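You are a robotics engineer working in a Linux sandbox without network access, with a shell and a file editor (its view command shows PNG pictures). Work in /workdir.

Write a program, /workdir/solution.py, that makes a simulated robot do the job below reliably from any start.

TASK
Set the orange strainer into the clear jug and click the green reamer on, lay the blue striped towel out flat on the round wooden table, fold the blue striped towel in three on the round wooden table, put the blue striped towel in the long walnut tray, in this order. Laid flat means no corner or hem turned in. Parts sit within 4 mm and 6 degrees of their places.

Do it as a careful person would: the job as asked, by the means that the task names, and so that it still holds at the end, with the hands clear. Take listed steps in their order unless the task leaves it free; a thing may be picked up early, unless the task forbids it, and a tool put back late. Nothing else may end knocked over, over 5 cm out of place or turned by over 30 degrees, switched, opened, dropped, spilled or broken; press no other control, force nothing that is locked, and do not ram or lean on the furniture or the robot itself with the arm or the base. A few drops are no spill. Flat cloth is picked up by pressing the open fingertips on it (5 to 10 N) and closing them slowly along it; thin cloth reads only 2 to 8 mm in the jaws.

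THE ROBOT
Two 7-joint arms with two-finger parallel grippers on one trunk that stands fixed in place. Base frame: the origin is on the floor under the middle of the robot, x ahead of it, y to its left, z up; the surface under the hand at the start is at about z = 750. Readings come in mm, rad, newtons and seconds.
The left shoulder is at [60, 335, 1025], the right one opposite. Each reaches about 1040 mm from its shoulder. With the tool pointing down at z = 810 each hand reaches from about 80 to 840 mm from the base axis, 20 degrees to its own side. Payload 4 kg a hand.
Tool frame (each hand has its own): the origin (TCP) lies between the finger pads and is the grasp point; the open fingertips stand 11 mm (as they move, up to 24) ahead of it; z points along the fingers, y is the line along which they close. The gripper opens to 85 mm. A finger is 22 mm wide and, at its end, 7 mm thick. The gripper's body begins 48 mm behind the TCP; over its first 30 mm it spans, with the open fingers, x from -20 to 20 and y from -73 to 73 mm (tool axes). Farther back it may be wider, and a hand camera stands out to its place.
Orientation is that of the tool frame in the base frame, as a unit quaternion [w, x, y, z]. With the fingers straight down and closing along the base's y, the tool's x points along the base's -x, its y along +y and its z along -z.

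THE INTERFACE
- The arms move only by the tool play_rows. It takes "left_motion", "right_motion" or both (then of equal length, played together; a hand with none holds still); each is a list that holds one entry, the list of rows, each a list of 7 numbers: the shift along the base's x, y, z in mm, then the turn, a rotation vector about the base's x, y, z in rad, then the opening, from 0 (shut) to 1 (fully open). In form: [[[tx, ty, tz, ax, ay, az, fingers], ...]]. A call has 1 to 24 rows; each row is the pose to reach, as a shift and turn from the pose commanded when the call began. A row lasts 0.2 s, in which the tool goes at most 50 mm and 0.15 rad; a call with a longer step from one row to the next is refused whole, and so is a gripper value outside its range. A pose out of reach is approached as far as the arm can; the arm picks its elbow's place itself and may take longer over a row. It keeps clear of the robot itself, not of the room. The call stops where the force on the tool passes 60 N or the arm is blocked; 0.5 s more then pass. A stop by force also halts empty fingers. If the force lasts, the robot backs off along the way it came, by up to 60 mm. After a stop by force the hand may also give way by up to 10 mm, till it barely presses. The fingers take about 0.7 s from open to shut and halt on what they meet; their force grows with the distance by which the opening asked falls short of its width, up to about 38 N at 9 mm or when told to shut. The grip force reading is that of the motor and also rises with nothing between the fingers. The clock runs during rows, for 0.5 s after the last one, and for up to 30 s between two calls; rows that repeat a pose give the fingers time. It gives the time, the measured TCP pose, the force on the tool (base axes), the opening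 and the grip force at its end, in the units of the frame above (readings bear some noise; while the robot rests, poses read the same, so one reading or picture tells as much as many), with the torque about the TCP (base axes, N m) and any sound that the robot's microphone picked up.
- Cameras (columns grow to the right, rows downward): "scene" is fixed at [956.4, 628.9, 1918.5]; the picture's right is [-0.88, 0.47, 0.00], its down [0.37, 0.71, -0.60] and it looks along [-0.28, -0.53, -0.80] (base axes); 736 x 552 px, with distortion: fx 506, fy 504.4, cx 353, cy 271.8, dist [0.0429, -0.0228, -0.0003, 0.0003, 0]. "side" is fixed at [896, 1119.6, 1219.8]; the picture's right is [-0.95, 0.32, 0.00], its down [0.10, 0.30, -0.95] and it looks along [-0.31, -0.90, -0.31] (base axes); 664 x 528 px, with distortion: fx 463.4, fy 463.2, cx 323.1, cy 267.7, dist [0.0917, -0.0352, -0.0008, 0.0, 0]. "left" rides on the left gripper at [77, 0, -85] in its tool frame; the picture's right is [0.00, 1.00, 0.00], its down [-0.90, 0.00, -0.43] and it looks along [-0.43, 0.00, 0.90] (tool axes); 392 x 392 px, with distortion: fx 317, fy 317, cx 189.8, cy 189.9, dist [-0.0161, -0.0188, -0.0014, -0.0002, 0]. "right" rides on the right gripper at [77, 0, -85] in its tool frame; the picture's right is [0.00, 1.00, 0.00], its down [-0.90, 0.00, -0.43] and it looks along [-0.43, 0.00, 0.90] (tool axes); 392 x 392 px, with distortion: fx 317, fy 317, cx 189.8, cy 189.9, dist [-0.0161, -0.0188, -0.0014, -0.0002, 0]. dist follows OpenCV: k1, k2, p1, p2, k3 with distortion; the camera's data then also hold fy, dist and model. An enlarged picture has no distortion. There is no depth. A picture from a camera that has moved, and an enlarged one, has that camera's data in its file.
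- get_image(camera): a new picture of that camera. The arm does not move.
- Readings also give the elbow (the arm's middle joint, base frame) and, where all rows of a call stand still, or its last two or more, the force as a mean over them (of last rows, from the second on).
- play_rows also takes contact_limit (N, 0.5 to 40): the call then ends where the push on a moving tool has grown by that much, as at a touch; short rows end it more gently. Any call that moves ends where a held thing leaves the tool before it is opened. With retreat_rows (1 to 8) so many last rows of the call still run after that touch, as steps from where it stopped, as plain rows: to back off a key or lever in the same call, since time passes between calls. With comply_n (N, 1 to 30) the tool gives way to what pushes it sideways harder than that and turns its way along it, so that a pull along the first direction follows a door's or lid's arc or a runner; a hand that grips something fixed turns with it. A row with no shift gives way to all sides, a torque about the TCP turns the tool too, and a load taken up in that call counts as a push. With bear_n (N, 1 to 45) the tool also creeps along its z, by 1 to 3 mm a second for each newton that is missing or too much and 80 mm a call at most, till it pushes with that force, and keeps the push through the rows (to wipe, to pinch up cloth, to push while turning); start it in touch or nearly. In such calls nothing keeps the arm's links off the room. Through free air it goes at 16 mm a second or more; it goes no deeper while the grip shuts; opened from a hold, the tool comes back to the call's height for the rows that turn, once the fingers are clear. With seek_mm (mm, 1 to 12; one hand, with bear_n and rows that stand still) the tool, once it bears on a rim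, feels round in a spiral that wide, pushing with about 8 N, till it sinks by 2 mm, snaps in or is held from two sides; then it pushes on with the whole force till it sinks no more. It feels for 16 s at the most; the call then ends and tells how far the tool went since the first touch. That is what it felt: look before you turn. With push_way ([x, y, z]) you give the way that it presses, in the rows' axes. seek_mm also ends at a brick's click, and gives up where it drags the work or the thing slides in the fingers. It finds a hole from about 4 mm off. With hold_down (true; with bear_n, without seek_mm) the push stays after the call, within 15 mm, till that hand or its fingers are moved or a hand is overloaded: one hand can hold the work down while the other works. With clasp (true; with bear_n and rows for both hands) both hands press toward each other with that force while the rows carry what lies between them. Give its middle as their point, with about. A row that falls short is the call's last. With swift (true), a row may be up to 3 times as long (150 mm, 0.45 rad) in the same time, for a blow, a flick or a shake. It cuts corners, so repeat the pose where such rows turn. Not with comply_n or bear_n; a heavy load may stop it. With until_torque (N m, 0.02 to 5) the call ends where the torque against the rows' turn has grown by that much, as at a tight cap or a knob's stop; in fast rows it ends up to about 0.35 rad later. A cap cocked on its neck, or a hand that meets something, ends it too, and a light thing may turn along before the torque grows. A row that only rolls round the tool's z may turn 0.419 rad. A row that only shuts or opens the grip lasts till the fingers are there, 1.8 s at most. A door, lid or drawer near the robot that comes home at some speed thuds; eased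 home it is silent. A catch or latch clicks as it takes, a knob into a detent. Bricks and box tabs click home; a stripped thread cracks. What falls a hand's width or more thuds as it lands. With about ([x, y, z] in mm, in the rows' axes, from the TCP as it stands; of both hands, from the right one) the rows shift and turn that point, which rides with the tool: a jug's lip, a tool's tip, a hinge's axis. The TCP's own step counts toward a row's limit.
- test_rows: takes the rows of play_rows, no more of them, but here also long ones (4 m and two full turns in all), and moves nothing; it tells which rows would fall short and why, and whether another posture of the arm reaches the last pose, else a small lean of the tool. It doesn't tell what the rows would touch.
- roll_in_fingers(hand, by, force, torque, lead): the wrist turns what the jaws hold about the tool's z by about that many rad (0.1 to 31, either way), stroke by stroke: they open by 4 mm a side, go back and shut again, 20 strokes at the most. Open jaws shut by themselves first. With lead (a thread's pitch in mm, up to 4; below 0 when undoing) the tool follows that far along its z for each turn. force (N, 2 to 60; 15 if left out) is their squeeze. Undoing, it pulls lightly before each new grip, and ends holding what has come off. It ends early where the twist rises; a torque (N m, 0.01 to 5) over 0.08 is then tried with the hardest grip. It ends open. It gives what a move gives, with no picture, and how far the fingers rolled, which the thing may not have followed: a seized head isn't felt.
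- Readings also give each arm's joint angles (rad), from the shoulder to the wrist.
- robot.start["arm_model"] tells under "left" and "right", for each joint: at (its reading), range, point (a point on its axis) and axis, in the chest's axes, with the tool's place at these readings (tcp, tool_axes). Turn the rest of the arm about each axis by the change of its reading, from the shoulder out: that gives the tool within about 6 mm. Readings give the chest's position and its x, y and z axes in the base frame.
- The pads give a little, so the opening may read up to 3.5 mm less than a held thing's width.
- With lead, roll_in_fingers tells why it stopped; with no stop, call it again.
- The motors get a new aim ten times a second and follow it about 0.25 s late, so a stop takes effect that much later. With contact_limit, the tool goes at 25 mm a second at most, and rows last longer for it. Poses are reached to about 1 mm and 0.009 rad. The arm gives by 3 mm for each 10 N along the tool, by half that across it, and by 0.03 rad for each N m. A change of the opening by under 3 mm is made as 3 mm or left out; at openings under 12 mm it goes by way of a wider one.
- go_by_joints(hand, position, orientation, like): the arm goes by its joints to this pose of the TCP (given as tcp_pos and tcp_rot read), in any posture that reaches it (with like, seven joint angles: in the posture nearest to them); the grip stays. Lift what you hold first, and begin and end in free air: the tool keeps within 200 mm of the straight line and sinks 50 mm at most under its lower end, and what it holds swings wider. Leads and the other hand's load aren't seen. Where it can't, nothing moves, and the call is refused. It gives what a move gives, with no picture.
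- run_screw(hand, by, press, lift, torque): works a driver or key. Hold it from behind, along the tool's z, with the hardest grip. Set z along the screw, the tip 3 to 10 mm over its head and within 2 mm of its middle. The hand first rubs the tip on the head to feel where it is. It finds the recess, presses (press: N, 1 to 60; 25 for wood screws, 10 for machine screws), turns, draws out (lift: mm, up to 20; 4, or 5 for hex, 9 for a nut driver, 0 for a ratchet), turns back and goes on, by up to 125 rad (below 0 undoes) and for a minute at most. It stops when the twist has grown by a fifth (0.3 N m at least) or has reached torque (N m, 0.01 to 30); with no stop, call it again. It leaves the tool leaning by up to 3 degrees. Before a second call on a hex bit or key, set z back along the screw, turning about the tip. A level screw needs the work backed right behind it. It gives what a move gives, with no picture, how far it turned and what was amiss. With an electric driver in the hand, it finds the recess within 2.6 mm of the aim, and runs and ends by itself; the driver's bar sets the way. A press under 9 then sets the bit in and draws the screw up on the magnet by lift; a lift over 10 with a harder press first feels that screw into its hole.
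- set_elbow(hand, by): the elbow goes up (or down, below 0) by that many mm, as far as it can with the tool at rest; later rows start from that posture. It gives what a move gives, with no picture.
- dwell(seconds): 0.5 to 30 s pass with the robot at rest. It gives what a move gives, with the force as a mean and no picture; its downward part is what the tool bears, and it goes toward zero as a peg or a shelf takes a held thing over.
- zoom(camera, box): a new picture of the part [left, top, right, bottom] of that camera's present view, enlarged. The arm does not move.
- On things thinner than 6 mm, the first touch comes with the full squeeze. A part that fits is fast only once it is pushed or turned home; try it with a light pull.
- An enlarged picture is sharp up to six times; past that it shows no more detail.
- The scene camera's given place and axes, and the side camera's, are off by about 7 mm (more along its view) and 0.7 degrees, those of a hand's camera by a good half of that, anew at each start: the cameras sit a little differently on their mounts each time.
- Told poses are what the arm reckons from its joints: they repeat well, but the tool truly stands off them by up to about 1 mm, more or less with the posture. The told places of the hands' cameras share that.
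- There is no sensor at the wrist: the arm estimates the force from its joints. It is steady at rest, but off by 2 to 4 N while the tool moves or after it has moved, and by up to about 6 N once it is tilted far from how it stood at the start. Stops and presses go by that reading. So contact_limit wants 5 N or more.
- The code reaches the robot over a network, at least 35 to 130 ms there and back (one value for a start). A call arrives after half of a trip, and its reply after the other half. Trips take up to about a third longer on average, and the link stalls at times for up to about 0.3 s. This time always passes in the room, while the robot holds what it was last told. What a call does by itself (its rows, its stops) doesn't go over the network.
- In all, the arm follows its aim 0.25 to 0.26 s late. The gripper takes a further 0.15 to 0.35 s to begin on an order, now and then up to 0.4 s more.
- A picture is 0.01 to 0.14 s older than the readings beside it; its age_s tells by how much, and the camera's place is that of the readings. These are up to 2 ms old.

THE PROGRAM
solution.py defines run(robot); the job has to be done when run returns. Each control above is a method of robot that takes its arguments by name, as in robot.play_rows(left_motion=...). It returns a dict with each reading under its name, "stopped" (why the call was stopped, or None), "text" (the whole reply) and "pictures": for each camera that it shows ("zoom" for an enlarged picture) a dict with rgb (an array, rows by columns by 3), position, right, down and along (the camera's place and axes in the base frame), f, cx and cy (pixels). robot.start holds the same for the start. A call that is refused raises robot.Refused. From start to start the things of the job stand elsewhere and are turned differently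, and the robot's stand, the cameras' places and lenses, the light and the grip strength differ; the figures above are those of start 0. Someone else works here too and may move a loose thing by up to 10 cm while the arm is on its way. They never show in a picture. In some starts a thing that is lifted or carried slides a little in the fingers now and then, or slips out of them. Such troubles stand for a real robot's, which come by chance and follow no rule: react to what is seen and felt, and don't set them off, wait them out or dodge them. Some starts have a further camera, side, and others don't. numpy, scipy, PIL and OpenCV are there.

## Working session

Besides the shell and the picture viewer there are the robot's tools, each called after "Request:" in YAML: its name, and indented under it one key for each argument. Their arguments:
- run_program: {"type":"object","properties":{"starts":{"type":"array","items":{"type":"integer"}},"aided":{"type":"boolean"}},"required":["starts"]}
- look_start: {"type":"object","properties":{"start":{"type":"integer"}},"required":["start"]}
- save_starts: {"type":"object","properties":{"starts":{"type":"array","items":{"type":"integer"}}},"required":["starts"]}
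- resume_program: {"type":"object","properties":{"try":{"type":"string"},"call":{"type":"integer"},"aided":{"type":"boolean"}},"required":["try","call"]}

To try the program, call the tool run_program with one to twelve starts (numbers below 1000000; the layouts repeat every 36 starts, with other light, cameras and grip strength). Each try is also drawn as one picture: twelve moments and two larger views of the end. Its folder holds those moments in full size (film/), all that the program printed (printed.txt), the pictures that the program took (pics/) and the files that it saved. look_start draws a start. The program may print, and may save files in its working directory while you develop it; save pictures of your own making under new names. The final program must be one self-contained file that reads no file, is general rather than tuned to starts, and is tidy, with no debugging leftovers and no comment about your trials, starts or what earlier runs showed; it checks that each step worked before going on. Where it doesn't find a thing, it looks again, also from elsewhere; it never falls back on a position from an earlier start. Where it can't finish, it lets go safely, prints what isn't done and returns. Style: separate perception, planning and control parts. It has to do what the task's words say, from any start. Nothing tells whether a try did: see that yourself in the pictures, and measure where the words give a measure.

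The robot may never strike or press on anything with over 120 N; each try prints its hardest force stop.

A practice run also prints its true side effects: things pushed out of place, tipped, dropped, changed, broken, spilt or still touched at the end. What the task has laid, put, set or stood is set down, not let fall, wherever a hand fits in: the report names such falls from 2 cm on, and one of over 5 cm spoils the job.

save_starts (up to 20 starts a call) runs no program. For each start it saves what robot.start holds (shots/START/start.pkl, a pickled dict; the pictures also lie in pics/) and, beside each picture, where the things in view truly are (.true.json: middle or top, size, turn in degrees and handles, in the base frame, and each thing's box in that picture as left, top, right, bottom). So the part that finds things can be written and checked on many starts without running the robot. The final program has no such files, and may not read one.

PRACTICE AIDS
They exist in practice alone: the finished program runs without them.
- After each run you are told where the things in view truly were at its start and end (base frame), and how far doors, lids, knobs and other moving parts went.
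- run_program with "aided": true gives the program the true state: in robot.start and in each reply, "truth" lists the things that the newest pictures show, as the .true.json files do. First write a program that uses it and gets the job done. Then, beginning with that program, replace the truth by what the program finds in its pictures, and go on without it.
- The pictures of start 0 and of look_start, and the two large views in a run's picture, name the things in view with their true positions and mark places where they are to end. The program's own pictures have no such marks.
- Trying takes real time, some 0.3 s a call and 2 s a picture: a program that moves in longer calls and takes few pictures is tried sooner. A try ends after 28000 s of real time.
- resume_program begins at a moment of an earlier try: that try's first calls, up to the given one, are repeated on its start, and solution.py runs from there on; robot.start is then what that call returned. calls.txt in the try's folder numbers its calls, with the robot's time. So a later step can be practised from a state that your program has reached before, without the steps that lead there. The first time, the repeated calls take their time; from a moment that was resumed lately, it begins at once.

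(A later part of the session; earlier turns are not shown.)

```bash
cd /workdir && cat src/50_base.py src/52_press.py
```

```text
# ======================================================================================
# The task
# ======================================================================================

TRAVEL_HEIGHT = 170.0


def report(failure):
    print(f"Trying anew: {failure}.")


class Workplace:
    """The robot with what it knows of the table and the things on it."""

    def __init__(self, robot):
        self.arms = Arms(robot)
        self.planner = Planner(self.arms.shoulders)
        self.table_centre = None

    def carry(self, waypoints, step=CARRY, keep_end=False):
        """Takes the hands through waypoints, leaning them as reach and clearance demand."""
        for hand in waypoints:
            self.arms.raise_elbow(hand)
        self.arms.follow(self.planner.paths(self.arms.pose, waypoints, step, keep_end), step)

    def travel(self, goals, height=TRAVEL_HEIGHT, step=FAST):
        """Takes the hands up, over all things and down to their goals."""
        safe, waypoints = TABLE_Z + height, {}
        for hand, goal in goals.items():
            start = self.arms.pose[hand]
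            waypoints[hand] = [altered(start, height=max(start[HEIGHT], safe)),
                               altered(goal, height=max(goal[HEIGHT], safe)), goal]
        self.carry(waypoints, step, keep_end=True)

    def rest_pose(self, hand):
        shoulder = self.arms.shoulders[hand]
        return make_pose(shoulder + vec(330, 90 * SIDE[hand], -20), 0.0)

    def rest(self):
        self.travel({hand: self.rest_pose(hand) for hand in HANDS})

    def choose(self, hand, choices):
        return self.planner.best(hand, choices, self.arms.pose[OTHER[hand]])[0]

    def look(self, hand, target, distance, heading, slant=0.0):
        """A view of a target; the other hand makes room unless it holds something."""
        other, goals = OTHER[hand], {}
        if not self.arms.holds(other) and norm(self.arms.pose[other] - self.rest_pose(other)) > 10:
            goals[other] = self.rest_pose(other)
        holding = self.arms.holds(hand)
        choices = self.planner.looks(target, distance, heading, slant, 0.0 if holding else FULL_OPENING)
        goals[hand] = self.planner.best(hand, choices, goals.get(other, self.arms.pose[other]))[0]
        self.travel(goals, *((0.0, CARRY) if holding else ()))
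        return self.arms.view(hand)

    def survey(self):
        """Finds the table and its two trays, from ever more places till all are found."""
        views = []
        for ahead, lefts in ((600, (60, -240, -540)), (800, (-560, -200, 160)), (420, (300, -50, -400))):
            for target in (vec(ahead, left, TABLE_Z) for left in lefts):
                views.append(self.look("right", target, 620, 0.7 * self.planner.bearing("right", target)))
            try:
                self.table_centre = find_table(views, vec(700, 0))
                for name, tray in (("press tray", PRESS_TRAY), ("walnut tray", WALNUT_TRAY)):
                    self.planner.obstacles[name] = find_tray(views, self.table_centre, 450, **tray)
                return
            except StepFailed as failure:
                report(failure)
        raise StepFailed("the table with its two trays was not found")

    def relocate_tray(self, name, kind):
        """Looks where a tray is by now."""
        for distance, slant in ((480, 0), (620, 12), (620, 24)):
            known = at_height(self.planner.obstacles[name].centre, TABLE_Z)
            view = self.look("right", known, distance, self.planner.bearing("right", known), slant)
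            with suppress(StepFailed):
                self.planner.obstacles[name] = find_tray([view], known, 150, **kind)
                return self.planner.obstacles[name]
        raise StepFailed(f"the {name} was not found")


GRASP_HEIGHT = {STRAINER: 28.0, REAMER: 31.0}  # of the TCP over a part's foot
GRASP_OPENING = {STRAINER: FULL_OPENING, REAMER: 54.0}
BASE_OF = {STRAINER: JUG, REAMER: STRAINER}
FINDERS = {JUG: (find_jug, 0.33), STRAINER: (find_strainer, 0.4), REAMER: (find_reamer, 0.7)}


class PressWork:
    """Assembles the citrus press with the right hand."""

    def __init__(self, place):
        self.place, self.arms, self.planner = place, place.arms, place.planner
        self.feet = {}
        self.held, self.held_tilt = None, 0.0
        self.clicked = False

    # ---------------------------------------------------------------- looking

    def tray_middle(self):
        middle = self.planner.obstacles["press tray"].centre
        return at_height(middle, self.planner.surface(middle))

    def calibrate(self):
        """Works out how the hand's camera is mounted, from the parts as seen with the hand turned three ways."""
        target = self.tray_middle()
        bearing = self.planner.bearing("right", target)
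        for distance in (270, 300, 340, 400):
            views = [self.place.look("right", target + 30 * UP, distance, bearing + turn) for turn in (-55, 55, 0)]
            sightings = []
            for part, (find, least) in FINDERS.items():
                found = [find(view, target, 150) for view in views]
                if min(score for _, score in found) > least:
                    level = 15.0 if part is REAMER else part.height
                    sightings.append([(view, foot + level * UP) for view, (foot, _) in zip(views, found)])
            if len(sightings) >= 2:
                error, misfit = fit_mount(sightings)
                if misfit < 1.0:
                    self.arms.mount_error["right"] = error
                    self.note_parts(views[-1].remounted(error), target)
                    return
        raise StepFailed("the parts of the press were not seen well enough")

    def seat_of(self, part):
        base = BASE_OF[part]
        return self.feet[base] + (base.height - SINK[part]) * UP

    def is_on(self, part):
        return part in self.feet and self.feet[part][2] > TABLE_Z + 30

    def note(self, part, foot):
        self.feet[part] = foot
        self.planner.obstacles[part.name] = Block.cylinder(foot, part.radius, foot[2] + part.height)

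    def find_standing(self, part, view, around):
        """A part that stands on the tray or on the table, and its score."""
        find = FINDERS[part][0]
        foot, score = find(view, at_height(around, self.planner.surface(around)), 150)
        if foot[2] != self.planner.surface(foot):
            foot, score = find(view, at_height(foot, self.planner.surface(foot)), 10)
        return foot, score

    def note_parts(self, view, around):
        """Notes where the view shows the parts, on their own or assembled; returns those that it shows."""
        found = {part: self.find_standing(part, view, around) for part in FINDERS if part is not self.held}
        if STRAINER in found:
            rise = (JUG.height - SINK[STRAINER]) * UP
            foot, score = find_strainer(view, self.feet.get(JUG, self.tray_middle()) + rise, 150)
            if score > max(found[STRAINER][1], FINDERS[STRAINER][1]):
                found[STRAINER], found[JUG] = (foot, score), (foot - rise, 1.0)
                if REAMER in found:
                    seat = foot + (STRAINER.height - SINK[REAMER]) * UP
                    foot, score = find_reamer(view, seat, 20)
                    if score > FINDERS[REAMER][1] and norm(foot - seat) < 4:
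                        found[REAMER] = (foot, score)
        seen = [part for part, (_, score) in found.items() if score > FINDERS[part][1]]
        for part in seen:
            self.note(part, found[part][0])
        return seen

    def locate(self, part):
        """The foot of a part, as seen from close above it; follows a part that has been moved."""
        misses = 0
        for _ in range(8):
            known = self.feet.get(part, self.tray_middle())
            distance, turn, slant = ((180, 0, 0), (300, 30, 0), (380, -30, 14), (460, 0, 24))[misses % 4]
            view = self.place.look("right", known + part.height * UP, distance,
                                   self.planner.bearing("right", known) + turn, slant)
            if part not in self.note_parts(view, known):
                misses += 1
            elif misses or norm(self.feet[part] - known) > 12:
                misses = 0
            else:
                return self.feet[part]
        raise StepFailed(f"the {part.name} was not found")

    def sits_true(self, part):
        """Whether a part is on its base and at its proper height: only then it shows at one place from two sides."""
        foot = self.locate(part)
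        if not self.is_on(part):
            return False
        view = self.place.look("right", foot + part.height * UP, 200, self.planner.bearing("right", foot), 26)
        find, least = FINDERS[part]
        again, score = find(view, foot, 20)
        return score > least and norm(again - foot) < 2.5

    # ---------------------------------------------------------------- handling

    def holding_poses(self, part, foot, opening):
        """All poses in which the hand could hold an upright part with its foot at a place."""
        poses = self.planner.level_poses("right", foot + GRASP_HEIGHT[part] * UP, opening, 40)
        poses[:, PLACE] += FINGERTIP * tool_axes(poses)[..., 2]
        return poses

    def take(self, part):
        foot = self.locate(part)
        if BASE_OF[part] not in self.feet:
            self.locate(BASE_OF[part])
            foot = self.locate(part)
        del self.planner.obstacles[part.name]
        poses = self.holding_poses(part, foot, GRASP_OPENING[part])
        seated = poses.copy()
        seated[:, PLACE] += self.seat_of(part) - foot + 25 * UP
        grasp = self.place.choose("right", (poses, penalty(self.planner.reach_margin("right", seated), 25)))
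        above = altered(grasp, height=max(grasp[HEIGHT] + 60, self.seat_of(part)[2] + 40))
        self.place.travel({"right": above}, height=0.0)
        self.arms.move({"right": altered(grasp, (0, 0, 35))}, SLOW)
        if self.arms.lower_to_touch("right", grasp, 8) > grasp[HEIGHT] + 3:
            raise StepFailed(f"the fingers met something beside the {part.name}")
        self.arms.set_opening(["right"], 0.0)
        if abs(self.arms.width("right") - 2 * part.radius) > 5:
            raise StepFailed(f"the hand missed the {part.name}")
        self.held, self.held_tilt = part, grasp[LEAN] @ direction(grasp[YAW])
        self.arms.move({"right": altered(above, opening=0.0)}, 20)

    def pose_holding_at(self, foot):
        """The best pose that has the held part upright with its foot at a place, and room to open the fingers."""
        poses = self.holding_poses(self.held, foot, self.release_opening())
        poses = poses[np.abs(np.sum(poses[:, LEAN] * direction(poses[:, YAW]), axis=1) - self.held_tilt) < 0.5]
        return altered(self.place.choose("right", (poses, ((poses[:, YAW] - self.arms.pose["right"][YAW]) / 60) ** 2)),
                       opening=0.0)

    def release_opening(self):
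        return 2 * self.held.radius + 12

    def release(self):
        self.arms.move({"right": altered(self.arms.pose["right"], (0, 0, GIVE * max(self.arms.force("right")[2], 0)))})
        self.arms.set_opening(["right"], self.release_opening())
        self.held = None
        self.arms.shift(["right"], (0, 0, 55), SLOW)

    def set_on_base(self):
        """Lowers the held part into its base, looking anew each time that it comes to bear too high."""
        part, base = self.held, BASE_OF[self.held]
        for _ in range(3):
            self.locate(base)
            if part is REAMER and not self.is_on(STRAINER):
                raise StepFailed("the strainer is no longer in the jug")
            beneath = {name: self.planner.obstacles.pop(name) for name in {JUG.name, base.name}}
            seated = self.pose_holding_at(self.seat_of(part))
            above = altered(seated, (0, 0, SINK[part] + 14))
            self.place.carry({"right": [altered(above, (0, 0, 15)), above]}, 20, keep_end=True)
            self.planner.obstacles.update(beneath)
            excess = self.arms.lower_to_touch("right", altered(seated, (0, 0, -6)), 6) - seated[HEIGHT]
            if -3.5 < excess < SINK[part] / 2:
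                return seated
            self.arms.move({"right": altered(above, (0, 0, 15))}, SLOW)
        raise StepFailed(f"the {part.name} does not go into its place")

    def push_home(self, seated):
        self.arms.heard_snap = False
        self.arms.move({"right": altered(seated, (0, 0, -12))}, step=1, contact_limit=28)
        self.clicked = self.arms.heard_snap

    def put_back(self):
        """Stands a held part on a free spot of the tray, and takes the hand clear."""
        if self.held and self.arms.holds("right"):
            spots = self.tray_middle() + np.mgrid[-50:51:10, -50:51:10, 0:1].reshape(3, -1).T
            room = np.min([self.planner.obstacles[part.name].gap_in_plan(spots)
                           for part in self.feet if part is not self.held], axis=0)
            spot = spots[room.argmax()]
            pose = self.pose_holding_at(spot)
            self.place.travel({"right": altered(pose, (0, 0, 25))}, height=120.0, step=CARRY)
            self.arms.lower_to_touch("right", altered(pose, (0, 0, -5)), 6)
            self.feet[self.held] = spot
            self.release()
        self.held = None
        pose = self.arms.pose["right"]
        opening = min(self.arms.width("right") + 12, FULL_OPENING)
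        self.arms.set_opening(["right"], opening)
        self.arms.move({"right": altered(pose, height=max(pose[HEIGHT], TABLE_Z + 130), opening=opening)}, SLOW)

    # ---------------------------------------------------------------- the steps

    def seat_strainer(self):
        self.take(STRAINER)
        self.set_on_base()
        self.feet[STRAINER] = self.seat_of(STRAINER)
        self.release()

    def click_reamer(self):
        self.take(REAMER)
        self.push_home(self.set_on_base())
        self.feet[REAMER] = self.seat_of(REAMER)
        self.release()

    def assemble(self):
        self.calibrate()
        for _ in range(8):
            try:
                if not self.is_on(STRAINER):
                    self.seat_strainer()
                if not self.is_on(REAMER) and not self.sits_true(STRAINER):
                    raise StepFailed("the strainer does not sit in the jug")
                if not self.is_on(REAMER):
                    self.click_reamer()
                if not (self.sits_true(REAMER) and self.clicked):
                    raise StepFailed("the reamer is not clicked on")
                return
            except StepFailed as failure:
                report(failure)
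                self.put_back()
        raise StepFailed("the press could not be assembled")
```

```bash
cd /workdir && cat src/22_towel.py src/54_towel.py
```

```text
# ---------------------------------------------------------------- the towel

def blueness(image):
    red, blue = blur(image[..., 0], 0.8), blur(image[..., 2], 0.8)
    return (blue - red) / (blue + red + 20)


def towel_mask(image, shown, cell):
    """Cells with towel in one top view: its blue stripes, and what is not wood right beside them."""
    tone = blueness(image)
    blue = (tone > 0.17) & (image[..., 2] > 60) & shown
    blue = cv2.morphologyEx(blue.astype(np.uint8), cv2.MORPH_OPEN, np.ones((3, 3), np.uint8)) > 0
    away = distance_to(blue) * cell
    between = distance_to(away > 12) * cell > 12
    stripes, around = between & (away > 3), shown & (away > 20) & (away < 60)
    if stripes.sum() * cell ** 2 < 200 or not around.any():
        return np.zeros_like(blue)
    white, wood = np.median(tone[stripes]), np.percentile(tone[around], 35)
    bright = image.mean(axis=2) > 0.5 * np.median(image[stripes])
    pale = (tone > (white + wood) / 2) & bright & (away < 14)
    return blue | between | pale


@dataclass
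class Corner:
    """A convex corner of the towel's outline."""
    place: np.ndarray
    inward: np.ndarray
    spread: float
    hemmed: bool
    index: int


@dataclass
class Hem:
    """A stretch of the outline that runs across the stripes; seen from inside, `left` is its left end."""
    left: np.ndarray
    right: np.ndarray
    inward_left: np.ndarray
    inward_right: np.ndarray
    length: float

    @property
    def middle(self):
        return (self.left + self.right) / 2


class TowelShape:
    """The towel as it lies, from the outline that all given views agree on."""

    def __init__(self, views, centre, z):
        self.grid = Grid(np.asarray(centre, float), 450.0, 1.0, z)
        drawn = [self.grid.draw(view) for view in views]
        shown = np.any([seen for _, seen in drawn], axis=0)
        agreed = np.all([towel_mask(image, seen, 1.0) | ~seen for image, seen in drawn], axis=0)
        mask = blur(agreed & shown, 1.5) > 0.5
        mask = largest_patch(distance_to(distance_to(mask) > 7) > 7)
        if mask.sum() < 4000:
            raise StepFailed("the towel is not in view")
        contour = max(cv2.findContours(mask.astype(np.uint8), cv2.RETR_EXTERNAL, cv2.CHAIN_APPROX_NONE)[0], key=len)
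        self.mask = cv2.drawContours(np.zeros(mask.shape, np.uint8), [contour], 0, 1, -1) > 0
        self.area = float(self.mask.sum())
        self.centre = self.grid.place(np.argwhere(self.mask).mean(axis=0))
        self.outline = even_outline(self.grid.place(contour[:, 0, ::-1]))
        self.cut = self.grid.sample(distance_to(~shown), self.outline) < 4
        inner = distance_to(~self.mask) > 5
        field = sum(gradient(blueness(image)) ** 2 * (seen & inner) for image, seen in drawn)
        self.stripes = blur(field.real, 9) + 1j * blur(field.imag, 9)
        self.corners = self._find_corners()

    def stripe_angle(self, places):
        return np.degrees(np.angle(self.grid.sample(self.stripes, np.atleast_2d(places)))) / 2 + 90

    def _stretch(self, index, first, last):
        return self.outline[(index + np.arange(min(first, last), max(first, last) + 1)) % len(self.outline)]

    def _find_corners(self):
        before = self.outline - np.roll(self.outline, 18, axis=0)
        turning = wrap(angle_of(np.roll(before, -18, axis=0)) - angle_of(before))
        peaks = (turning > 40) & np.all([turning >= np.roll(turning, k) for k in range(-14, 15)], axis=0)
        return [self._describe_corner(index) for index in np.flatnonzero(peaks) if not self.cut[index]]

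    def _describe_corner(self, index):
        place = self.outline[index]
        sides = [fit_line(self._stretch(index, 8 * sign, 45 * sign), place) for sign in (1, -1)]
        (p, u, rough_u), (q, v, rough_v) = sides
        spread = float((angle_of(v) - angle_of(u)) % 360)
        if 50 < spread < 130:
            crossing = p + u * np.linalg.solve(np.column_stack([u, -v]), q - p)[0]
            place = crossing if norm(crossing - place) < 8 else place
        inward = direction(angle_of(u) + spread / 2)
        skew = abs(wrap(self.stripe_angle(place + 30 * inward)[0] - angle_of(u), 90))
        hemmed = abs(spread - 90) < 15 and skew < 15 and max(rough_u, rough_v) < 1.5
        return Corner(place, inward, spread, hemmed, int(index))

    def hems(self):
        """The stretches from corner to corner that run across the stripes all the way."""
        found = []
        for first, second in zip(self.corners, self.corners[1:] + self.corners[:1]):
            length = (second.index - first.index) % len(self.outline)
            if length < 120:
                continue
            points = self._stretch(first.index, 12, length - 12)
            tangents = (points[24:] - points[:-24]) / 24
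            crossing = self.stripe_angle(points[12:-12] + 14 * left_of(tangents)) - angle_of(tangents)
            if np.mean(np.abs(wrap(crossing, 180)) > 65) > 0.85:
                found.append(Hem(first.place, second.place, unit(left_of(tangents[0])),
                                 unit(left_of(tangents[-1])), float(length)))
        return found

    def rectangle(self):
        """The smallest rectangle round the towel; its first side is the one along the stripes."""
        centre, size, angle = cv2.minAreaRect(self.outline.astype(np.float32))
        stripes = np.degrees(np.angle(self.stripes[self.mask].sum())) / 2 + 90
        if abs(wrap(angle - stripes, 180)) > 45:
            size, angle = size[::-1], angle + 90
        return Block(np.array(centre), size, wrap(angle, 180), self.grid.z, 0.0)

    def farthest_from(self, place):
        """The outline's farthest point from a place, as a corner."""
        index = int(np.argmax(norm(self.outline - place[:2])))
        if self.cut[index]:
            raise StepFailed("the end of the towel is not in view")
        return self._describe_corner(index)


def even_outline(points):
    """A closed outline, smoothed, anticlockwise and with a point at every mm."""
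    points = gaussian_filter1d(points, 1.5, axis=0, mode="wrap")
    if np.sum(left_of(points) * np.roll(points, -1, axis=0)) < 0:
        points = points[::-1]
    points = np.vstack([points, points[:1]])
    run = np.concatenate([[0], np.cumsum(norm(np.diff(points, axis=0)))])
    return np.stack([np.interp(np.arange(0, run[-1]), run, column) for column in points.T], axis=-1)


def fit_line(points, origin):
    """Middle, direction away from the origin, and roughness of a row of points."""
    middle = points.mean(axis=0)
    along = np.linalg.svd(points - middle, full_matrices=False)[2][0]
    along = along if along @ (middle - origin) > 0 else -along
    return middle, along, float(np.std((points - middle) @ left_of(along)))


PINCH_OPENING, PINCH_FORCE, PINCH_INSET = 46.0, 7.0, 20.0
TIP_INSET = 30.0
GATHERED_OPENING, RELEASE_OPENING = 13.0, 62.0
DIAGONAL = float(np.hypot(TOWEL_LENGTH, TOWEL_WIDTH))
GRIPPED_LENGTH = PINCH_INSET + PINCH_OPENING / 2  # cloth between a hem and the fingertips that hold it


class TowelWork:
    """Flattens, folds and stows the towel."""

    def __init__(self, place):
        self.place, self.arms, self.planner = place, place.arms, place.planner
        self.lane = choose_lane(place.table_centre, self.planner.obstacles.values())
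        self.let_go_at = None

    # ---------------------------------------------------------------- looking

    def observe(self, target=None):
        """The towel's shape from two slants, so that no glare hides a hem."""
        target = self.lane.at(200) if target is None else target
        back = at_height(self.lane.axis, 0)
        for distance in (560, 640, 640):
            views = [self.place.look("right", target - back * shift, distance, self.lane.angle, slant)
                     for shift, slant in ((0, 0), (60, 16))]
            shape = TowelShape(views, target, TABLE_Z + 2)
            if not shape.cut.any():
                break
            target = at_height((shape.centre + shape.outline[shape.cut].mean(axis=0)) / 2, TABLE_Z)
        return shape

    def observe_near(self, hand, target, heading):
        """The part of the towel round a target, seen by one hand while the other holds on."""
        views = [self.place.look(hand, target, 300, heading, slant) for slant in (8, 26)]
        return TowelShape(views, target, TABLE_Z + 2)

    # ---------------------------------------------------------------- gripping and letting go

    def pinch(self, grips):
        """Presses the open fingertips on the cloth, shuts them and lifts the cloth a little."""
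        self.place.travel({hand: altered(grip, (0, 0, 28)) for hand, grip in grips.items()})
        self.arms.press_down(grips, PINCH_FORCE)
        self.arms.set_opening(grips, GATHERED_OPENING)
        eased = {hand: altered(self.arms.pose[hand], (0, 0, GIVE * self.arms.force(hand)[2])) for hand in grips}
        self.arms.move({hand: [pose, altered(pose, opening=0)] for hand, pose in eased.items()})
        self.arms.shift(grips, (0, 0, 25), SLOW)
        if not all(self.arms.holds(hand) for hand in grips):
            raise StepFailed("a pinch missed the cloth")

    def let_go(self, hands, outward=(0.0, 0.0), height=6.0):
        """Lowers what the hands hold to just over the table, opens them and draws them off outward and up."""
        z = TABLE_Z + height
        low = {hand: fingertips_at(self.arms.pose[hand], z) for hand in hands}
        self.arms.move(low, SLOW)
        opened = {hand: altered(pose, opening=RELEASE_OPENING) for hand, pose in low.items()}
        raised = {hand: max(pose, fingertips_at(pose, z), key=lambda p: p[HEIGHT]) for hand, pose in opened.items()}
        self.arms.move(raised, rest=4)
        self.place.carry({hand: [altered(pose, (*outward, 8)), altered(pose, (*outward, 60))]
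                          for hand, pose in raised.items()}, 20)
        self.let_go_at = np.mean([pose[:2] for pose in low.values()], axis=0)

    def tip_grip(self, hand, corner, tip_ahead=0.0):
        """A pinch across a corner's tip; `tip_ahead` is the cost of having the camera over the cloth."""
        outward = angle_of(-corner.inward)
        across = near_axis(outward, 25)
        return self.place.choose(hand, self.planner.presses(
            hand, corner.place + TIP_INSET * corner.inward, PINCH_OPENING,
            lambda yaw: across(yaw) + tip_ahead * (np.abs(wrap(yaw - outward)) > 90)))

    def hem_grips(self, hem):
        """Pinches at the two ends of a hem that close across it, the left hand's at the end more to the left."""
        along = unit(hem.right - hem.left)
        ends = [(hem.left, along, hem.inward_left), (hem.right, -along, hem.inward_right)]
        ends.sort(key=lambda end: -end[0] @ left_of(self.lane.axis))
        choices = {}
        for hand, (corner, along, inward) in zip(HANDS, ends):
            across = near_axis(angle_of(left_of(unit(inward + 0.25 * along))), 25)
            choices[hand] = self.planner.presses(
                hand, corner + PINCH_INSET * (along + inward), PINCH_OPENING,
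                lambda yaw: across(yaw) + (hand == "left") * (direction(yaw) @ along < 0))
        return self.planner.best_pair(choices)

    def held_line(self):
        return (self.arms.pose["left"] - self.arms.pose["right"])[:2]

    def carry_between(self, stations, span, across, step=CARRY):
        """Carries the cloth between both hands through stations (middle, in the base frame) with the line
        between the hands turned to `across` and the fingers' faces along that line."""
        start, line = (self.arms.pose["left"] + self.arms.pose["right"])[PLACE] / 2, self.held_line()
        turn = wrap(across - angle_of(line))
        yaws = {hand: across + 180 * np.round((self.arms.pose[hand][YAW] + turn - across) / 180) for hand in HANDS}
        yaws = {hand: self.within_roll(hand, yaw, stations[-1]) for hand, yaw in yaws.items()}
        middles = [start + (stations[0] - start) * share for share in (0.25, 0.5, 0.75)] + list(stations)
        shares = [0.25, 0.5, 0.75] + [1.0] * len(stations)
        waypoints = {hand: [] for hand in HANDS}
        for middle, share in zip(middles, shares):
            half = direction(angle_of(line) + share * turn) * (norm(line) + share * (span - norm(line))) / 2
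            for hand in HANDS:
                pose = self.arms.pose[hand]
                waypoints[hand].append(altered(pose, SIDE[hand] * half, place=middle,
                                               yaw=pose[YAW] + share * (yaws[hand] - pose[YAW])))
        self.place.carry(waypoints, step)

    def within_roll(self, hand, yaw, place):
        bearing = self.planner.bearing(hand, place + at_height(SIDE[hand] * vec(0, 130), 0))
        return float(np.clip(yaw, bearing - 115, bearing + 115))

    # ---------------------------------------------------------------- laying flat

    def draw_out(self, shape):
        """Hangs the towel from one corner in the right hand and lays it along the lane's diagonal."""
        def merit(corner):
            just_held = self.let_go_at is not None and norm(corner.place - self.let_go_at) < 120
            return norm(corner.place - shape.centre) + 60 * corner.hemmed - 300 * just_held

        for corner in sorted(shape.corners, key=merit, reverse=True):
            try:
                grip = self.tip_grip("right", corner, tip_ahead=2.0)
                break
            except StepFailed:
                continue
        else:
            raise StepFailed("no corner of the towel is in reach")
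        self.pinch({"right": grip})
        top, end = self.lane.at(25, 115, DIAGONAL + 25), self.lane.at(485, -125, 20)
        pose = self.arms.pose["right"]
        hanging = altered(pose, place=top, yaw=angle_of(end - top))
        self.place.carry({"right": [altered(pose, place=(pose[PLACE] + top) / 2), hanging]})
        self.shake("right")
        self.place.carry({"right": [altered(hanging, place=end)]})
        return unit((top - end)[:2])

    def shake(self, hand):
        pose = self.arms.pose[hand]
        strokes = [altered(pose, (0, 0, rise)) for rise in (-60, -60, 10, 10, -60, -60, 10, 10, 0)]
        self.arms.move({hand: strokes}, step=100, swift=True, rest=3)

    def take_trailing_corner(self, trail):
        """Pinches the end that trails from the right hand with the left, if it is far enough for a corner."""
        held = self.arms.pose["right"][PLACE]
        target = at_height(held[:2] + trail * 440, TABLE_Z)
        corner = self.observe_near("left", target, self.planner.bearing("left", target)).farthest_from(held)
        if norm(corner.place - held[:2]) < 380:
            return False
        self.pinch({"left": self.tip_grip("left", corner)})
        return True

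    def spread(self, most):
        """Draws the hands apart till the cloth between them is taut, and eases it again."""
        line = self.held_line()
        apart = unit(line) * max(most - norm(line), 1) / 2
        if self.arms.move({hand: altered(self.arms.pose[hand], SIDE[hand] * apart) for hand in HANDS},
                          step=5, contact_limit=5):
            return norm(self.held_line()) - 14
        return norm(self.held_line()) - 4

    def lay_doubled(self):
        """Lays the towel down doubled along the held diagonal, so that both short hems lie open."""
        across = self.lane.angle + 90
        self.carry_between([self.lane.at(335, -15, 310)], norm(self.held_line()) - 5, across)
        span = self.spread(490)
        self.carry_between([self.lane.at(325, -15, 270), self.lane.at(50, -15, 25)], span, across)
        self.let_go(HANDS)
        self.let_go_at = None

    def lay_outward(self):
        """Hangs the towel from the held short hem and draws it over the table's edge along the lane."""
        hang, end = TOWEL_LENGTH, TOWEL_LENGTH - GRIPPED_LENGTH + 5
        stations = [(40, hang), (-65, hang), (-65, hang - 130), (60, 250), (260, 130), (end - 40, 35), (end, 30)]
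        self.carry_between([self.lane.at(along, 0, height) for along, height in stations],
                           norm(self.held_line()), self.lane.angle + 90)
        self.let_go(HANDS, self.lane.axis * 35)

    def lay_inward(self):
        """Hangs the towel from the held short hem over the lane's far end and lays it toward the robot."""
        hang, span = TOWEL_LENGTH, norm(self.held_line())
        far = next(along for along in range(540, 0, -10) if all(
            self.planner.reaches(hand, self.lane.at(along, SIDE[hand] * span / 2, hang)) for hand in HANDS))
        end = np.clip(far - TOWEL_LENGTH - 20, -10, GRIPPED_LENGTH)
        stations = [(250, hang + 15), (far, hang), (far - 5, hang - 30), (far - 230, 170), (end + 40, 35), (end, 30)]
        self.carry_between([self.lane.at(along, 0, height) for along, height in stations], span, self.lane.angle + 90)
        self.let_go(HANDS, self.lane.axis * -35)

    def smooth(self, outline, way, distance):
        """Slides the towel along its length under both hands, which pulls out the hem that trails."""
        axis = direction(outline.angle) * np.sign(direction(outline.angle) @ self.lane.axis)
        spots = {hand: outline.centre - 75 * axis + SIDE[hand] * 115 * left_of(axis) for hand in HANDS}
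        presses = self.planner.best_pair({hand: self.planner.presses(hand, spot, 30, near_axis(0, 200))
                                          for hand, spot in spots.items()})
        self.place.travel({hand: altered(pose, (0, 0, 28)) for hand, pose in presses.items()})
        self.arms.press_down(presses, 5)
        self.arms.shift(HANDS, way * distance * axis, 8)
        self.arms.shift(HANDS, (0, 0, 40), 20)

    def choose_hem(self, shape):
        """The best short hem that both hands can pinch, with those pinches; the one last held comes last."""
        def merit(hem):
            just_held = self.let_go_at is not None and norm(hem.middle - self.let_go_at) < 120
            return min(hem.length, TOWEL_WIDTH - 10) - 70 * just_held + 0.02 * hem.middle[0]

        for hem in sorted((hem for hem in shape.hems() if hem.length > 200), key=merit, reverse=True):
            try:
                return hem, self.hem_grips(hem)
            except StepFailed:
                continue
        return None, None

    def flatten_once(self, shape):
        """Does the next thing that opens the towel; returns where to look for it afterwards."""
        hem, grips = self.choose_hem(shape)
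        if hem:
            faces_outward = unit(hem.inward_left + hem.inward_right) @ self.lane.axis < -0.8
            self.pinch(grips)
            self.lay_outward() if faces_outward else self.lay_inward()
        elif self.take_trailing_corner(self.draw_out(shape)):
            self.lay_doubled()
            return self.lane.at(90)
        else:
            self.let_go(["right"])
        return self.lane.at(200)

    # ---------------------------------------------------------------- folding

    def fold_over(self, hem, travel, height=20.0):
        """Turns a short hem over onto the towel, so that it comes to lie `travel` from where it was."""
        inward = unit(hem.inward_left + hem.inward_right)
        self.pinch(self.hem_grips(hem))
        start = (self.arms.pose["left"] + self.arms.pose["right"])[:2] / 2
        reach = travel - 2 * GRIPPED_LENGTH
        arc = [(0.15, 62), (0.35, 88), (0.55, 90), (0.8, 65), (1.0, height + 8)]
        across = self.lane.angle + 90 + wrap(angle_of(inward) - self.lane.angle, 180)
        self.carry_between([at_height(start + share * reach * inward, TABLE_Z + rise) for share, rise in arc],
                           norm(self.held_line()), across, step=20)
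        self.let_go(HANDS, inward * 35, height)

    # ---------------------------------------------------------------- recovering

    def put_down_what_is_held(self):
        for hand in HANDS:
            if not self.arms.holds(hand):
                pose = self.arms.pose[hand]
                self.arms.move({hand: altered(pose, opening=RELEASE_OPENING)})
                self.place.travel({hand: self.place.rest_pose(hand)})
        holding = [hand for hand in HANDS if self.arms.holds(hand)]
        if not holding:
            return
        if max(self.arms.pose[hand][HEIGHT] for hand in holding) > TABLE_Z + 60:
            offsets = {hand: SIDE[hand] * (min(norm(self.held_line()), 240) / 2 if len(holding) == 2 else 0)
                       for hand in holding}
            self.place.carry({hand: [altered(self.arms.pose[hand], place=self.lane.at(along, left, height))
                                     for along, height in ((40, 520), (330, 30))] for hand, left in offsets.items()})
        self.let_go(holding)


def is_flat(shape):
    length, width = shape.rectangle().size
    return (not shape.cut.any() and shape.area > 0.965 * TOWEL_LENGTH * TOWEL_WIDTH
            and shape.area > 0.95 * length * width
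            and len(shape.corners) == 4 and all(corner.hemmed for corner in shape.corners))
```

```bash
cd /workdir && cat dev/hooks.py dev/claim.py dev/p1.py dev/r1.py dev/r3.py dev/r4.py dev/r6.py dev/r7.py; cat tools/build.sh tools/brief.sh tools/dbg.py tools/mont.py tools/fake.py; ls runs
```

```text
# ---------------- dev hooks
import traceback,time as _time,builtins,json as _json
np.set_printoptions(precision=1,suppress=True,linewidth=220)
_log=open('log.txt','w')
def log(*a):
    _log.write(' '.join(map(str,a))+'\n'); _log.flush()
_st=dict(n=0,truth={},clock=0,pics=0,shape=0,depth=0)
class Spy:
    def __init__(s,robot):
        s._r=robot; s.start=robot.start; s.start.setdefault('arm_model',{'left': {'point': [[60.0, 330.0, -128.4], [60.1, 335.4, 0.0], [117.9, 340.2, 202.4], [172.1, 333.2, 405.6], [342.5, 217.8, 371.9], [430.7, 161.8, 354.3], [430.6, 161.7, 186.8]], 'axis': [[0.0, 0.0, -1.0], [0.0273, 0.9996, 0.0], [0.2735, -0.0075, 0.9619], [0.51, 0.849, -0.1384], [0.8332, -0.5275, -0.166], [0.535, 0.8449, 0.0002], [-0.0002, 0.0004, -1.0]]}, 'right': {'point': [[60.0, -330.0, -128.4], [59.5, -335.4, 0.0], [124.8, -347.9, 199.7], [187.0, -349.1, 400.8], [349.1, -218.5, 387.8], [433.3, -154.6, 380.5], [432.9, -154.4, 213.0]], 'axis': [[0.0, 0.0, 1.0], [0.0936, 0.9956, 0.0], [-0.3133, 0.0295, -0.9492], [-0.5777, 0.7874, 0.2151], [-0.7953, -0.6023, 0.0688], [-0.6037, 0.7972, 0.0008], [0.0014, 0.0, 1.0]]}}); s.Refused=robot.Refused; s._t(robot.start)
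    def _t(s,r):
        for t in r.get('truth',[]): _st['truth'][t['name']]=t
        _st['clock']=r.get('clock',_st['clock'])
    def __getattr__(s,name):
        f=getattr(s._r,name)
        def g(**kw):
            r=f(**kw); _st['n']+=1; s._t(r)
            if name=='play_rows':
                hs=[h for h in HANDS if h+'_motion' in kw]
                extra=[l for l in r['text'].split('\n') if l and not l.startswith(('clock','left_','right_','chest','left joints','right joints'))]
                log('    %3d %6.1f n%d'%(_st['n'],r['clock'],len(kw[hs[0]+'_motion'][0])),*['| %s %s F%s w%.1f g%.0f s%.0f'%(h[0],np.array(r[h+'_tcp_pos']),np.array(r[h+'_contact_force']),r[h+'_gripper_width'],r[h+'_gripper_force'],swivel(r,h)) for h in hs],*[e.split(';')[0].replace('the force on the tool changed by as much as was asked','CONTACT')[:160] for e in extra])
                if extra and 'CONTACT' not in str(extra) and 'as was asked' not in str(extra): log('      J',*[np.degrees(r[h+'_joint angles']).round() for h in HANDS],*[np.array(r[h+'_elbow']) for h in HANDS])
            elif name=='set_elbow': log('    %3d %6.1f elbow %s %.0f -> s%.0f'%(_st['n'],r['clock'],kw['hand'],kw['by'],swivel(r,kw['hand'])),r['stopped'] or '')
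            return r
        return g
def swivel(r,h):
    S=vec(60,335*SIDE[h],1025); z=Rotation.from_quat(np.roll(r[h+'_tcp_rot'],-1)).as_matrix()[:,2]
    u=unit(np.array(r[h+'_tcp_pos'])-WRIST*z-S); up=unit(UP-u*u[2]); e=np.array(r[h+'_elbow'])-S
    return np.degrees(np.arctan2(e@np.cross(up,u),e@up))
def towel_truth():
    t=_st['truth'].get('blue striped towel')
    return 'T%s top%d open%.2f'%(np.array(t['own_corners']).astype(int).tolist(),t['top_z'],t['lies_open']) if t else ''
def trace(cls,*names):
    for name in names:
        def mk(f,name):
            def g(self,*a,**k):
                log('>> %s call %d t%.0f'%(name,_st['n'],_st['clock']))
                try: r=f(self,*a,**k)
                except Exception as e:
                    log('!! %s: %r'%(name,e)); raise
                if isinstance(r,(bool,np.bool_)): log('== %s -> %s'%(name,r))
                return r
            return g
        if hasattr(cls,name): setattr(cls,name,mk(getattr(cls,name),name))
_init=TowelShape.__init__
def _shape_init(S,views,centre,z):
    _init(S,views,centre,z); _st['shape']+=1
    im,seen=S.grid.draw(views[0]); im2,seen2=S.grid.draw(views[-1]); im[~seen]=im2[~seen]; seen=seen|seen2
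    im=(np.clip(im,0,255)*(0.5+0.5*seen[...,None])).astype(np.uint8)
    px=lambda p:tuple(int(round(v)) for v in np.clip(S.grid.index(p),0,900)[::-1])
    for p,c in zip(S.outline,S.cut): cv2.circle(im,px(p),1,(255,0,255) if c else (255,255,0),-1)
    for c in S.corners: cv2.circle(im,px(c.place),8,(0,255,0) if c.hemmed else (255,0,0),2)
    for h in S.hems(): cv2.line(im,px(h.left),px(h.right),(0,255,255),2)
    r=S.rectangle(); im=np.ascontiguousarray(im[110:-110,170:-170][::-1,::-1])
    txt='A%.3f %.0fx%.0f h%s'%(S.area/135000,*r.size,[int(h.length) for h in S.hems()])
    cv2.putText(im,'#%d c%d '%(_st['shape'],_st['n'])+txt,(5,50),0,0.8,(255,255,0),2)
    cv2.imwrite('shape%02d.jpg'%_st['shape'],im[...,::-1])
    log('## shape',_st['shape'],txt,'cut',int(S.cut.sum()),[(c.place.astype(int).tolist(),int(c.spread),int(c.hemmed)) for c in S.corners][:6],towel_truth())
TowelShape.__init__=_shape_init
trace(TowelWork,'draw_out','take_trailing_corner','lay_doubled','lay_outward','lay_inward','spread','smooth','fold_over','put_down_what_is_held','pinch','fold','stow','let_go')
def truth_place(robot):
    T=_st['truth']; w=Workplace(robot); C=np.array(T['round wooden table']['top'])[:2]; w.table_centre=C
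    w.planner.obstacles={'walnut tray':Block(C+[-112,-275],(370.,220.),0,775,wall=5),'press tray':Block(C+[-177,280],(180.,180.),0,762,wall=4),
        'jug':Block.cylinder(C+[-217,240],32,830),'reamer':Block.cylinder(C+[-217,240],15,860)}
    return w
trace(PressWork,'calibrate','take','set_on_base','push_home','put_back','sits_true','release','locate','right_up')
_np=PressWork.note_parts
def _note_parts(self,view,around):
    seen=_np(self,view,around); T=_st['truth']; N={JUG:'press jug',STRAINER:'press strainer',REAMER:'reamer'}
    log('   parts',*['%s %s%s'%(p.name[0],self.feet[p],(' e%s'%(self.feet[p]+UP*p.height/2-T[N[p]]['centre']) if N[p] in T else '')) for p in seen],'|',_st.pop('scores',''))
    return seen
PressWork.note_parts=_note_parts
def _score(f):
    def g(*a):
        r=f(*a); _st['scores']=_st.get('scores','')+' %s%.2f'%(f.__name__[5],r[1]); return r
    return g
for _p in FINDERS: FINDERS[_p]=(_score(FINDERS[_p][0]),FINDERS[_p][1])
find_strainer=_score(find_strainer); find_reamer=_score(find_reamer)
_fm=fit_mount
def fit_mount(s):
    r=_fm(s); log('   mount',r[0],'%.2f'%r[1],len(s),_st.pop('scores','')); return r
def report(f): log('FAILED',f); print('Trying anew:',f)
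import os
def claim():
    base='/workdir/dev/claims'
    os.makedirs(base,exist_ok=True)
    for i in range(100):
        try: os.mkdir(base+'/%d'%i); log('claimed',i); return i
        except FileExistsError: pass
def run(robot):
    robot=Spy(robot); w=Workplace(robot); w.survey()
    log('table',w.table_centre,[(k,b.centre-w.table_centre,b.angle) for k,b in w.planner.obstacles.items()])
    PressWork(w).assemble()
def run(robot):
    robot=Spy(robot); w=truth_place(robot)
    tw=TowelWork(w); log('lane',tw.lane.origin-w.table_centre,tw.lane.angle); tgt=None
    for i in range(8):
        try:
            s=tw.observe(tgt); tgt=None
            if is_flat(s): log('FLAT'); break
            if i<7 and _st['clock']<260: tgt=tw.flatten_once(s)
            else: break
        except StepFailed as e:
            log('failed',e); tw.put_down_what_is_held()
import os
def claim():
    base='/workdir/dev/claims'
    os.makedirs(base,exist_ok=True)
    for i in range(100):
        try: os.mkdir(base+'/%d'%i); log('claimed',i); return i
        except FileExistsError: pass
def crease(tw,r,along,path,height=12):
    ax=direction(r.angle)
    spots={h:r.centre+along*ax+SIDE[h]*(r.size[1]/2-PINCH_INSET)*left_of(ax) for h in HANDS}
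    tw.pinch(tw.planner.best_pair({h:tw.planner.presses(h,p,PINCH_OPENING,near_axis(r.angle+90,20)) for h,p in spots.items()}))
    start=r.centre+along*ax
    tw.carry_between([at_height(start+s*ax,tw.lane.z+h) for s,h in path],norm(tw.held_line()),r.angle+90,step=20)
    tw.let_go(HANDS,ax*25*np.sign(path[-1][0]-path[-2][0]),height)
def see(tw,tgt):
    return TowelShape([tw.place.look('right',tgt,480,0,0),tw.place.look('right',tgt,400,0,24)],tgt,756)
def run(robot):
    robot=Spy(robot); w=truth_place(robot); v=claim()
    tw=TowelWork(w)
    r=tw.observe().rectangle(); L=r.size[0]
    if v%2==0:
        crease(tw,r,L/2-140,[(-70,100),(-150,140),(-120,115),(-60,65),(-15,25)])
        r=see(tw,tw.lane.at(160)).rectangle()
        crease(tw,r,-r.size[0]/2+145,[(60,100),(150,140),(125,118),(65,70),(18,25)])
    else:
        crease(tw,r,L/2-150,[(-60,80),(-150,110),(-230,70),(-277,28)])
    see(tw,tw.lane.at(160))
import os
def claim():
    base='/workdir/dev/claims'
    os.makedirs(base,exist_ok=True)
    for i in range(100):
        try: os.mkdir(base+'/%d'%i); log('claimed',i); return i
        except FileExistsError: pass
def see(tw,tgt,z=756):
    return TowelShape([tw.place.look('right',tgt,520,0,0),tw.place.look('right',tgt-vec(50,0,0),460,0,16)],tgt,z)
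def run(robot):
    global PINCH_OPENING,GATHERED_OPENING
    robot=Spy(robot); w=truth_place(robot); v=claim()
    tw=TowelWork(w); A=tw.arms
    r=see(tw,tw.lane.at(80)).rectangle()
    op,inset=[(46,20),(70,32),(60,45),(85,40)][v]
    GATHERED_OPENING=22
    out=-left_of(direction(r.angle))
    spot=r.centre+out*(r.size[1]/2-inset)
    g=w.choose('right',tw.planner.presses('right',spot,op,lambda yaw:(wrap(yaw-r.angle)/8)**2))
    tw.pinch({'right':g})
    A.view('right')
    p=A.pose['right']; tray=tw.planner.obstacles['tray']; T=lambda s,h:at_height(tray.centre+s*direction(tray.angle),755+h)
    top=altered(p,place=at_height(r.centre+out*60,750+330))
    w.carry({'right':[top]}); robot.get_image(camera='scene')
    q=altered(p,yaw=p[YAW]-90)
    hang=300-inset-op/2
    w.carry({'right':[altered(q,place=T(140,hang+70))]}); robot.get_image(camera='scene')
    w.carry({'right':[altered(q,place=T(s,h)) for s,h in [(140,hang+5),(120,hang-30),(20,hang-130),(-70,60),(150-hang-10,25)]]},20)
    tw.lane=replace(tw.lane,z=755)
    tw.let_go(['right'],(-5,0),10)
    see(tw,T(0,0),760)
def sweep(tw,hand,corner,out,h):
    A=tw.arms; w=tw.place
    a=w.choose(hand,tw.planner.presses(hand,corner+25*out,20,near_axis(angle_of(out)+90,40)))
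    b=altered(a,-out*85)
    w.travel({hand:altered(b,(0,0,35))})
    A.move({hand:[altered(b,(0,0,h)),altered(a,(0,0,h)),altered(a,(0,0,40))]},8)
def slide(tw,spots,shift):
    A=tw.arms
    P=tw.planner.best_pair({h:tw.planner.presses(h,p,20,near_axis(0,200)) for h,p in spots.items()})
    tw.place.travel({h:altered(p,(0,0,40)) for h,p in P.items()})
    A.press_down(P,5); A.shift(HANDS,shift,8); A.shift(HANDS,(0,0,40),20)
def run(robot):
    robot=Spy(robot); w=truth_place(robot); v=claim()
    tw=TowelWork(w); A=tw.arms
    s=tw.observe(); r=s.rectangle(); ax=direction(r.angle); lf=left_of(ax)
    C=lambda i,j:r.centre+i*ax*r.size[0]/2+j*lf*r.size[1]/2
    sweep(tw,'right',C(1,-1),unit(ax-lf),[4,2][v])
    s=tw.observe(); r=s.rectangle(); ax=direction(r.angle); lf=left_of(ax)
    if v==0: slide(tw,{h:C(-1,SIDE[h])+ax*22-SIDE[h]*lf*25 for h in HANDS},-ax*40)
    else: slide(tw,{h:C(1,SIDE[h])-ax*30-SIDE[h]*lf*30 for h in HANDS},ax*50)
    s=tw.observe()
def dab(tw,hand,spot,shift):
    A=tw.arms; w=tw.place
    a=w.choose(hand,tw.planner.presses(hand,spot,8,near_axis(0,200)))
    w.travel({hand:altered(a,(0,0,40))})
    A.press_down({hand:a},5); A.shift([hand],shift,8,rest=3); A.shift([hand],(0,0,40),20)
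def run(robot):
    robot=Spy(robot); w=truth_place(robot); v=claim()
    tw=TowelWork(w); A=tw.arms
    s=tw.observe()
    C=lambda i,j:r.centre+i*ax*r.size[0]/2+j*lf*r.size[1]/2
    for a,b in ((12,8),(35,10)):
        r=s.rectangle(); ax=direction(r.angle); lf=left_of(ax)
        c=at_height(C(1,-1),755)
        w.look('right',c,150,0,30); w.look('right',c,150,-50,40)
        dab(tw,'right',C(1,-1)-a*ax+b*lf,(0,0))
        s=tw.observe()
    w.look('right',c,150,0,30)
#!/bin/bash
cd /workdir
if [ -z "$1" ]; then cat src/*.py | sed -e :a -e '/^\n*$/{$d;N;ba' -e '}' > solution.py; else cat src/*.py dev/hooks.py dev/claim.py dev/$1.py > solution.py; fi
python3 -m py_compile solution.py && wc -l solution.py; date +%T
#!/bin/bash
for d in "$@"; do echo "=== $d"; grep -v '^    ' $d/log.txt | grep -v '>> pinch\|>> let_go\|^lane\|^!!\|^== \|>> spread\|>> take_tr' | sed -e 's/ cut \([0-9]*\) \[.*\] T\[.*\] top/ cut\1 top/' -e 's/## shape /#/' -e 's/ call / c/' | cut -c1-200 | tr '\n' ' ' | sed 's/>>/\n>>/g'; echo; done
import sys,glob,json,os,pickle,numpy as np,cv2
np.set_printoptions(precision=1,suppress=True,linewidth=200)
src=''.join(open(f).read() for f in sorted(glob.glob('/workdir/src/*.py')))
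exec(compile(src,'src','exec'),globals())
def load(f,opening=85):
    f=f.replace('.png','').replace('.json','')
    p=json.load(open(f+'.json')); p['rgb']=cv2.imread(f+'.png')[...,::-1].copy()
    return View.from_picture(p,opening)
def things(s):
    return {x['name']:x for x in json.load(open(f'/workdir/shots/{s%36}/pics/000_scene.true.json'))['things']}
def upright(im): return np.ascontiguousarray(im[::-1,::-1])
def tile(ims,cols,out='/workdir/view/m.png',size=None):
    if size: ims=[cv2.resize(i,None,fx=size/max(i.shape[:2]),fy=size/max(i.shape[:2]),interpolation=cv2.INTER_AREA) for i in ims]
    H=max(i.shape[0] for i in ims); W=max(i.shape[1] for i in ims)
    ims=[np.pad(i,((0,H-i.shape[0]),(0,W-i.shape[1]),(0,0))) for i in ims]
    while len(ims)%cols: ims.append(np.zeros_like(ims[0]))
    cv2.imwrite(out,np.vstack([np.hstack(ims[i:i+cols]) for i in range(0,len(ims),cols)])[...,::-1])
def label(im,t,y=20,s=0.7): cv2.putText(im,t,(5,y),0,s,(255,255,0),2); return im
def draw_shape(S,view,name=''):
    im,seen=S.grid.draw(view); im=(im*(0.5+0.5*seen[...,None])).astype(np.uint8)
    px=lambda p:tuple(int(round(v)) for v in S.grid.index(p)[::-1])
    for p,c in zip(S.outline,S.cut): im[px(p)[::-1]]=(255,0,255) if c else (255,255,0)
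    for c in S.corners:
        cv2.circle(im,px(c.place),7,(0,255,0) if c.hemmed else (255,0,0),2); cv2.line(im,px(c.place),px(c.place+25*c.inward),(255,0,0),1)
    for h in S.hems(): cv2.line(im,px(h.left),px(h.right),(0,255,255),2)
    r=S.rectangle()
    im=upright(im[70:-70,170:-170])
    label(im,name); label(im,'A%.2f %.0fx%.0f h%s'%(S.area/135000,*r.size,[int(h.length) for h in S.hems()]),45)
    return im
import sys,cv2,numpy as np,os
# mont.py out cols size files...
out,cols,size=sys.argv[1],int(sys.argv[2]),int(sys.argv[3]); fs=sys.argv[4:]
ims=[]
for f in fs:
    im=cv2.imread(f); h,w=im.shape[:2]; s=size/max(h,w)
    im=cv2.resize(im,(int(w*s),int(h*s)),interpolation=cv2.INTER_CUBIC if s>1 else cv2.INTER_AREA)
    cv2.putText(im,os.path.basename(f)[:-4] if len(set(map(os.path.dirname,fs)))==1 else f.split('/')[1]+' '+os.path.basename(f)[:-4],(3,14),0,0.45,(0,255,255),1)
    ims.append(im)
H=max(i.shape[0] for i in ims); W=max(i.shape[1] for i in ims)
ims=[np.pad(i,((0,H-i.shape[0]),(0,W-i.shape[1]),(0,0))) for i in ims]
while len(ims)%cols: ims.append(np.zeros_like(ims[0]))
cv2.imwrite(out,np.vstack([np.hstack(ims[i:i+cols]) for i in range(0,len(ims),cols)]))
# quick kinematic fake: checks for python errors, row limits and timing of planner
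import pickle,sys,time,numpy as np,cv2,json
from scipy.spatial.transform import Rotation as R
class Refused(Exception): pass
class Fake:
    Refused=Refused
    def __init__(s,n):
        s.start=pickle.load(open(f'/workdir/shots/{n}/start.pkl','rb')); s.r=dict(s.start)
        s.start['truth']=json.load(open(f'/workdir/shots/{n}/pics/000_scene.true.json'))['things']
        s.t=0; s.C=np.array([t for t in s.start['truth'] if t['name']=='round wooden table'][0]['top'][:2])
    def play_rows(s,left_motion=None,right_motion=None,**kw):
        r=dict(s.r); r['stopped']=None; r['text']=''
        for h,m in (('left',left_motion),('right',right_motion)):
            if m is None: continue
            m=np.array(m[0]); assert 1<=len(m)<=24,len(m)
            k=3 if kw.get('swift') else 1
            d=np.diff(np.vstack([np.zeros(3),m[:,:3]]),axis=0); assert np.linalg.norm(d,axis=1).max()<=50*k,np.linalg.norm(d,axis=1)
            rs=R.from_rotvec(np.vstack([np.zeros(3),m[:,3:6]])); assert (rs[1:]*rs[:-1].inv()).magnitude().max()<=0.15*k,(rs[1:]*rs[:-1].inv()).magnitude()
            r[h+'_tcp_pos']=np.array(r[h+'_tcp_pos'])+m[-1,:3]
            r[h+'_tcp_rot']=np.roll((rs[-1]*R.from_quat(np.roll(r[h+'_tcp_rot'],-1))).as_quat(),1)
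            r[h+'_gripper_width']=max(m[-1,6]*85,2.4); r[h+'_contact_force']=[0,0,0]
            n=len(m)
        s.t+=n*0.2+0.5; r['clock']=s.t; s.r=r; return r
    def set_elbow(s,hand,by): return s.r
    def get_image(s,camera):
        M=R.from_quat(np.roll(s.r[camera+'_tcp_rot'],-1)).as_matrix(); p=np.array(s.r[camera+'_tcp_pos'])+M@[77,0,-85]
        ax=np.array([[0,1,0],[-.903,0,-.43],[-.43,0,.903]])@M.T
        v,u=np.indices((392,392)); d=np.dstack([(u-190)/317,(v-190)/317,np.ones_like(u)])@ax
        P=p+d*((752-p[2])/d[...,2:]); q=P[...,:2]-s.C-[-200,0]
        im=np.zeros((392,392,3),np.uint8); im[:]=(170,130,90)
        ins=(abs(q[...,0])<225)&(abs(q[...,1])<150); im[ins]=(60,100,190); im[ins&(abs((q[...,1]+150)%33.3-25)<7)]=(220,220,220)
        pic=dict(rgb=im,position=p,right=ax[0],down=ax[1],along=ax[2],f=317,cx=190,cy=190)
        return dict(s.r,pictures={camera:pic},clock=s.t,stopped=None,text='')
003_start0
004_start0
005_start0
006_start0
007_start0
008_start0
009_start0
010_start0
011_start0
012_start0
013_start0
014_start0
015_start0
016_start0
017_start0
018_start0
019_start1
019_start12
019_start13
019_start2
019_start24
019_start7
020_start0
021_start0
022_start0
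022_start1
022_start12
022_start13
022_start2
022_start24
022_start3
022_start7
023_start0
023_start1
023_start12
023_start13
023_start2
023_start24
023_start3
023_start7
024_start12
025_start24
026_start24
027_start24
028_start24
029_start24
030_start24
031_start24
032_start24
033_start24
034_start24
035_start24
036_start0
036_start1
036_start12
036_start13
036_start24
036_start29
036_start4
036_start7
```

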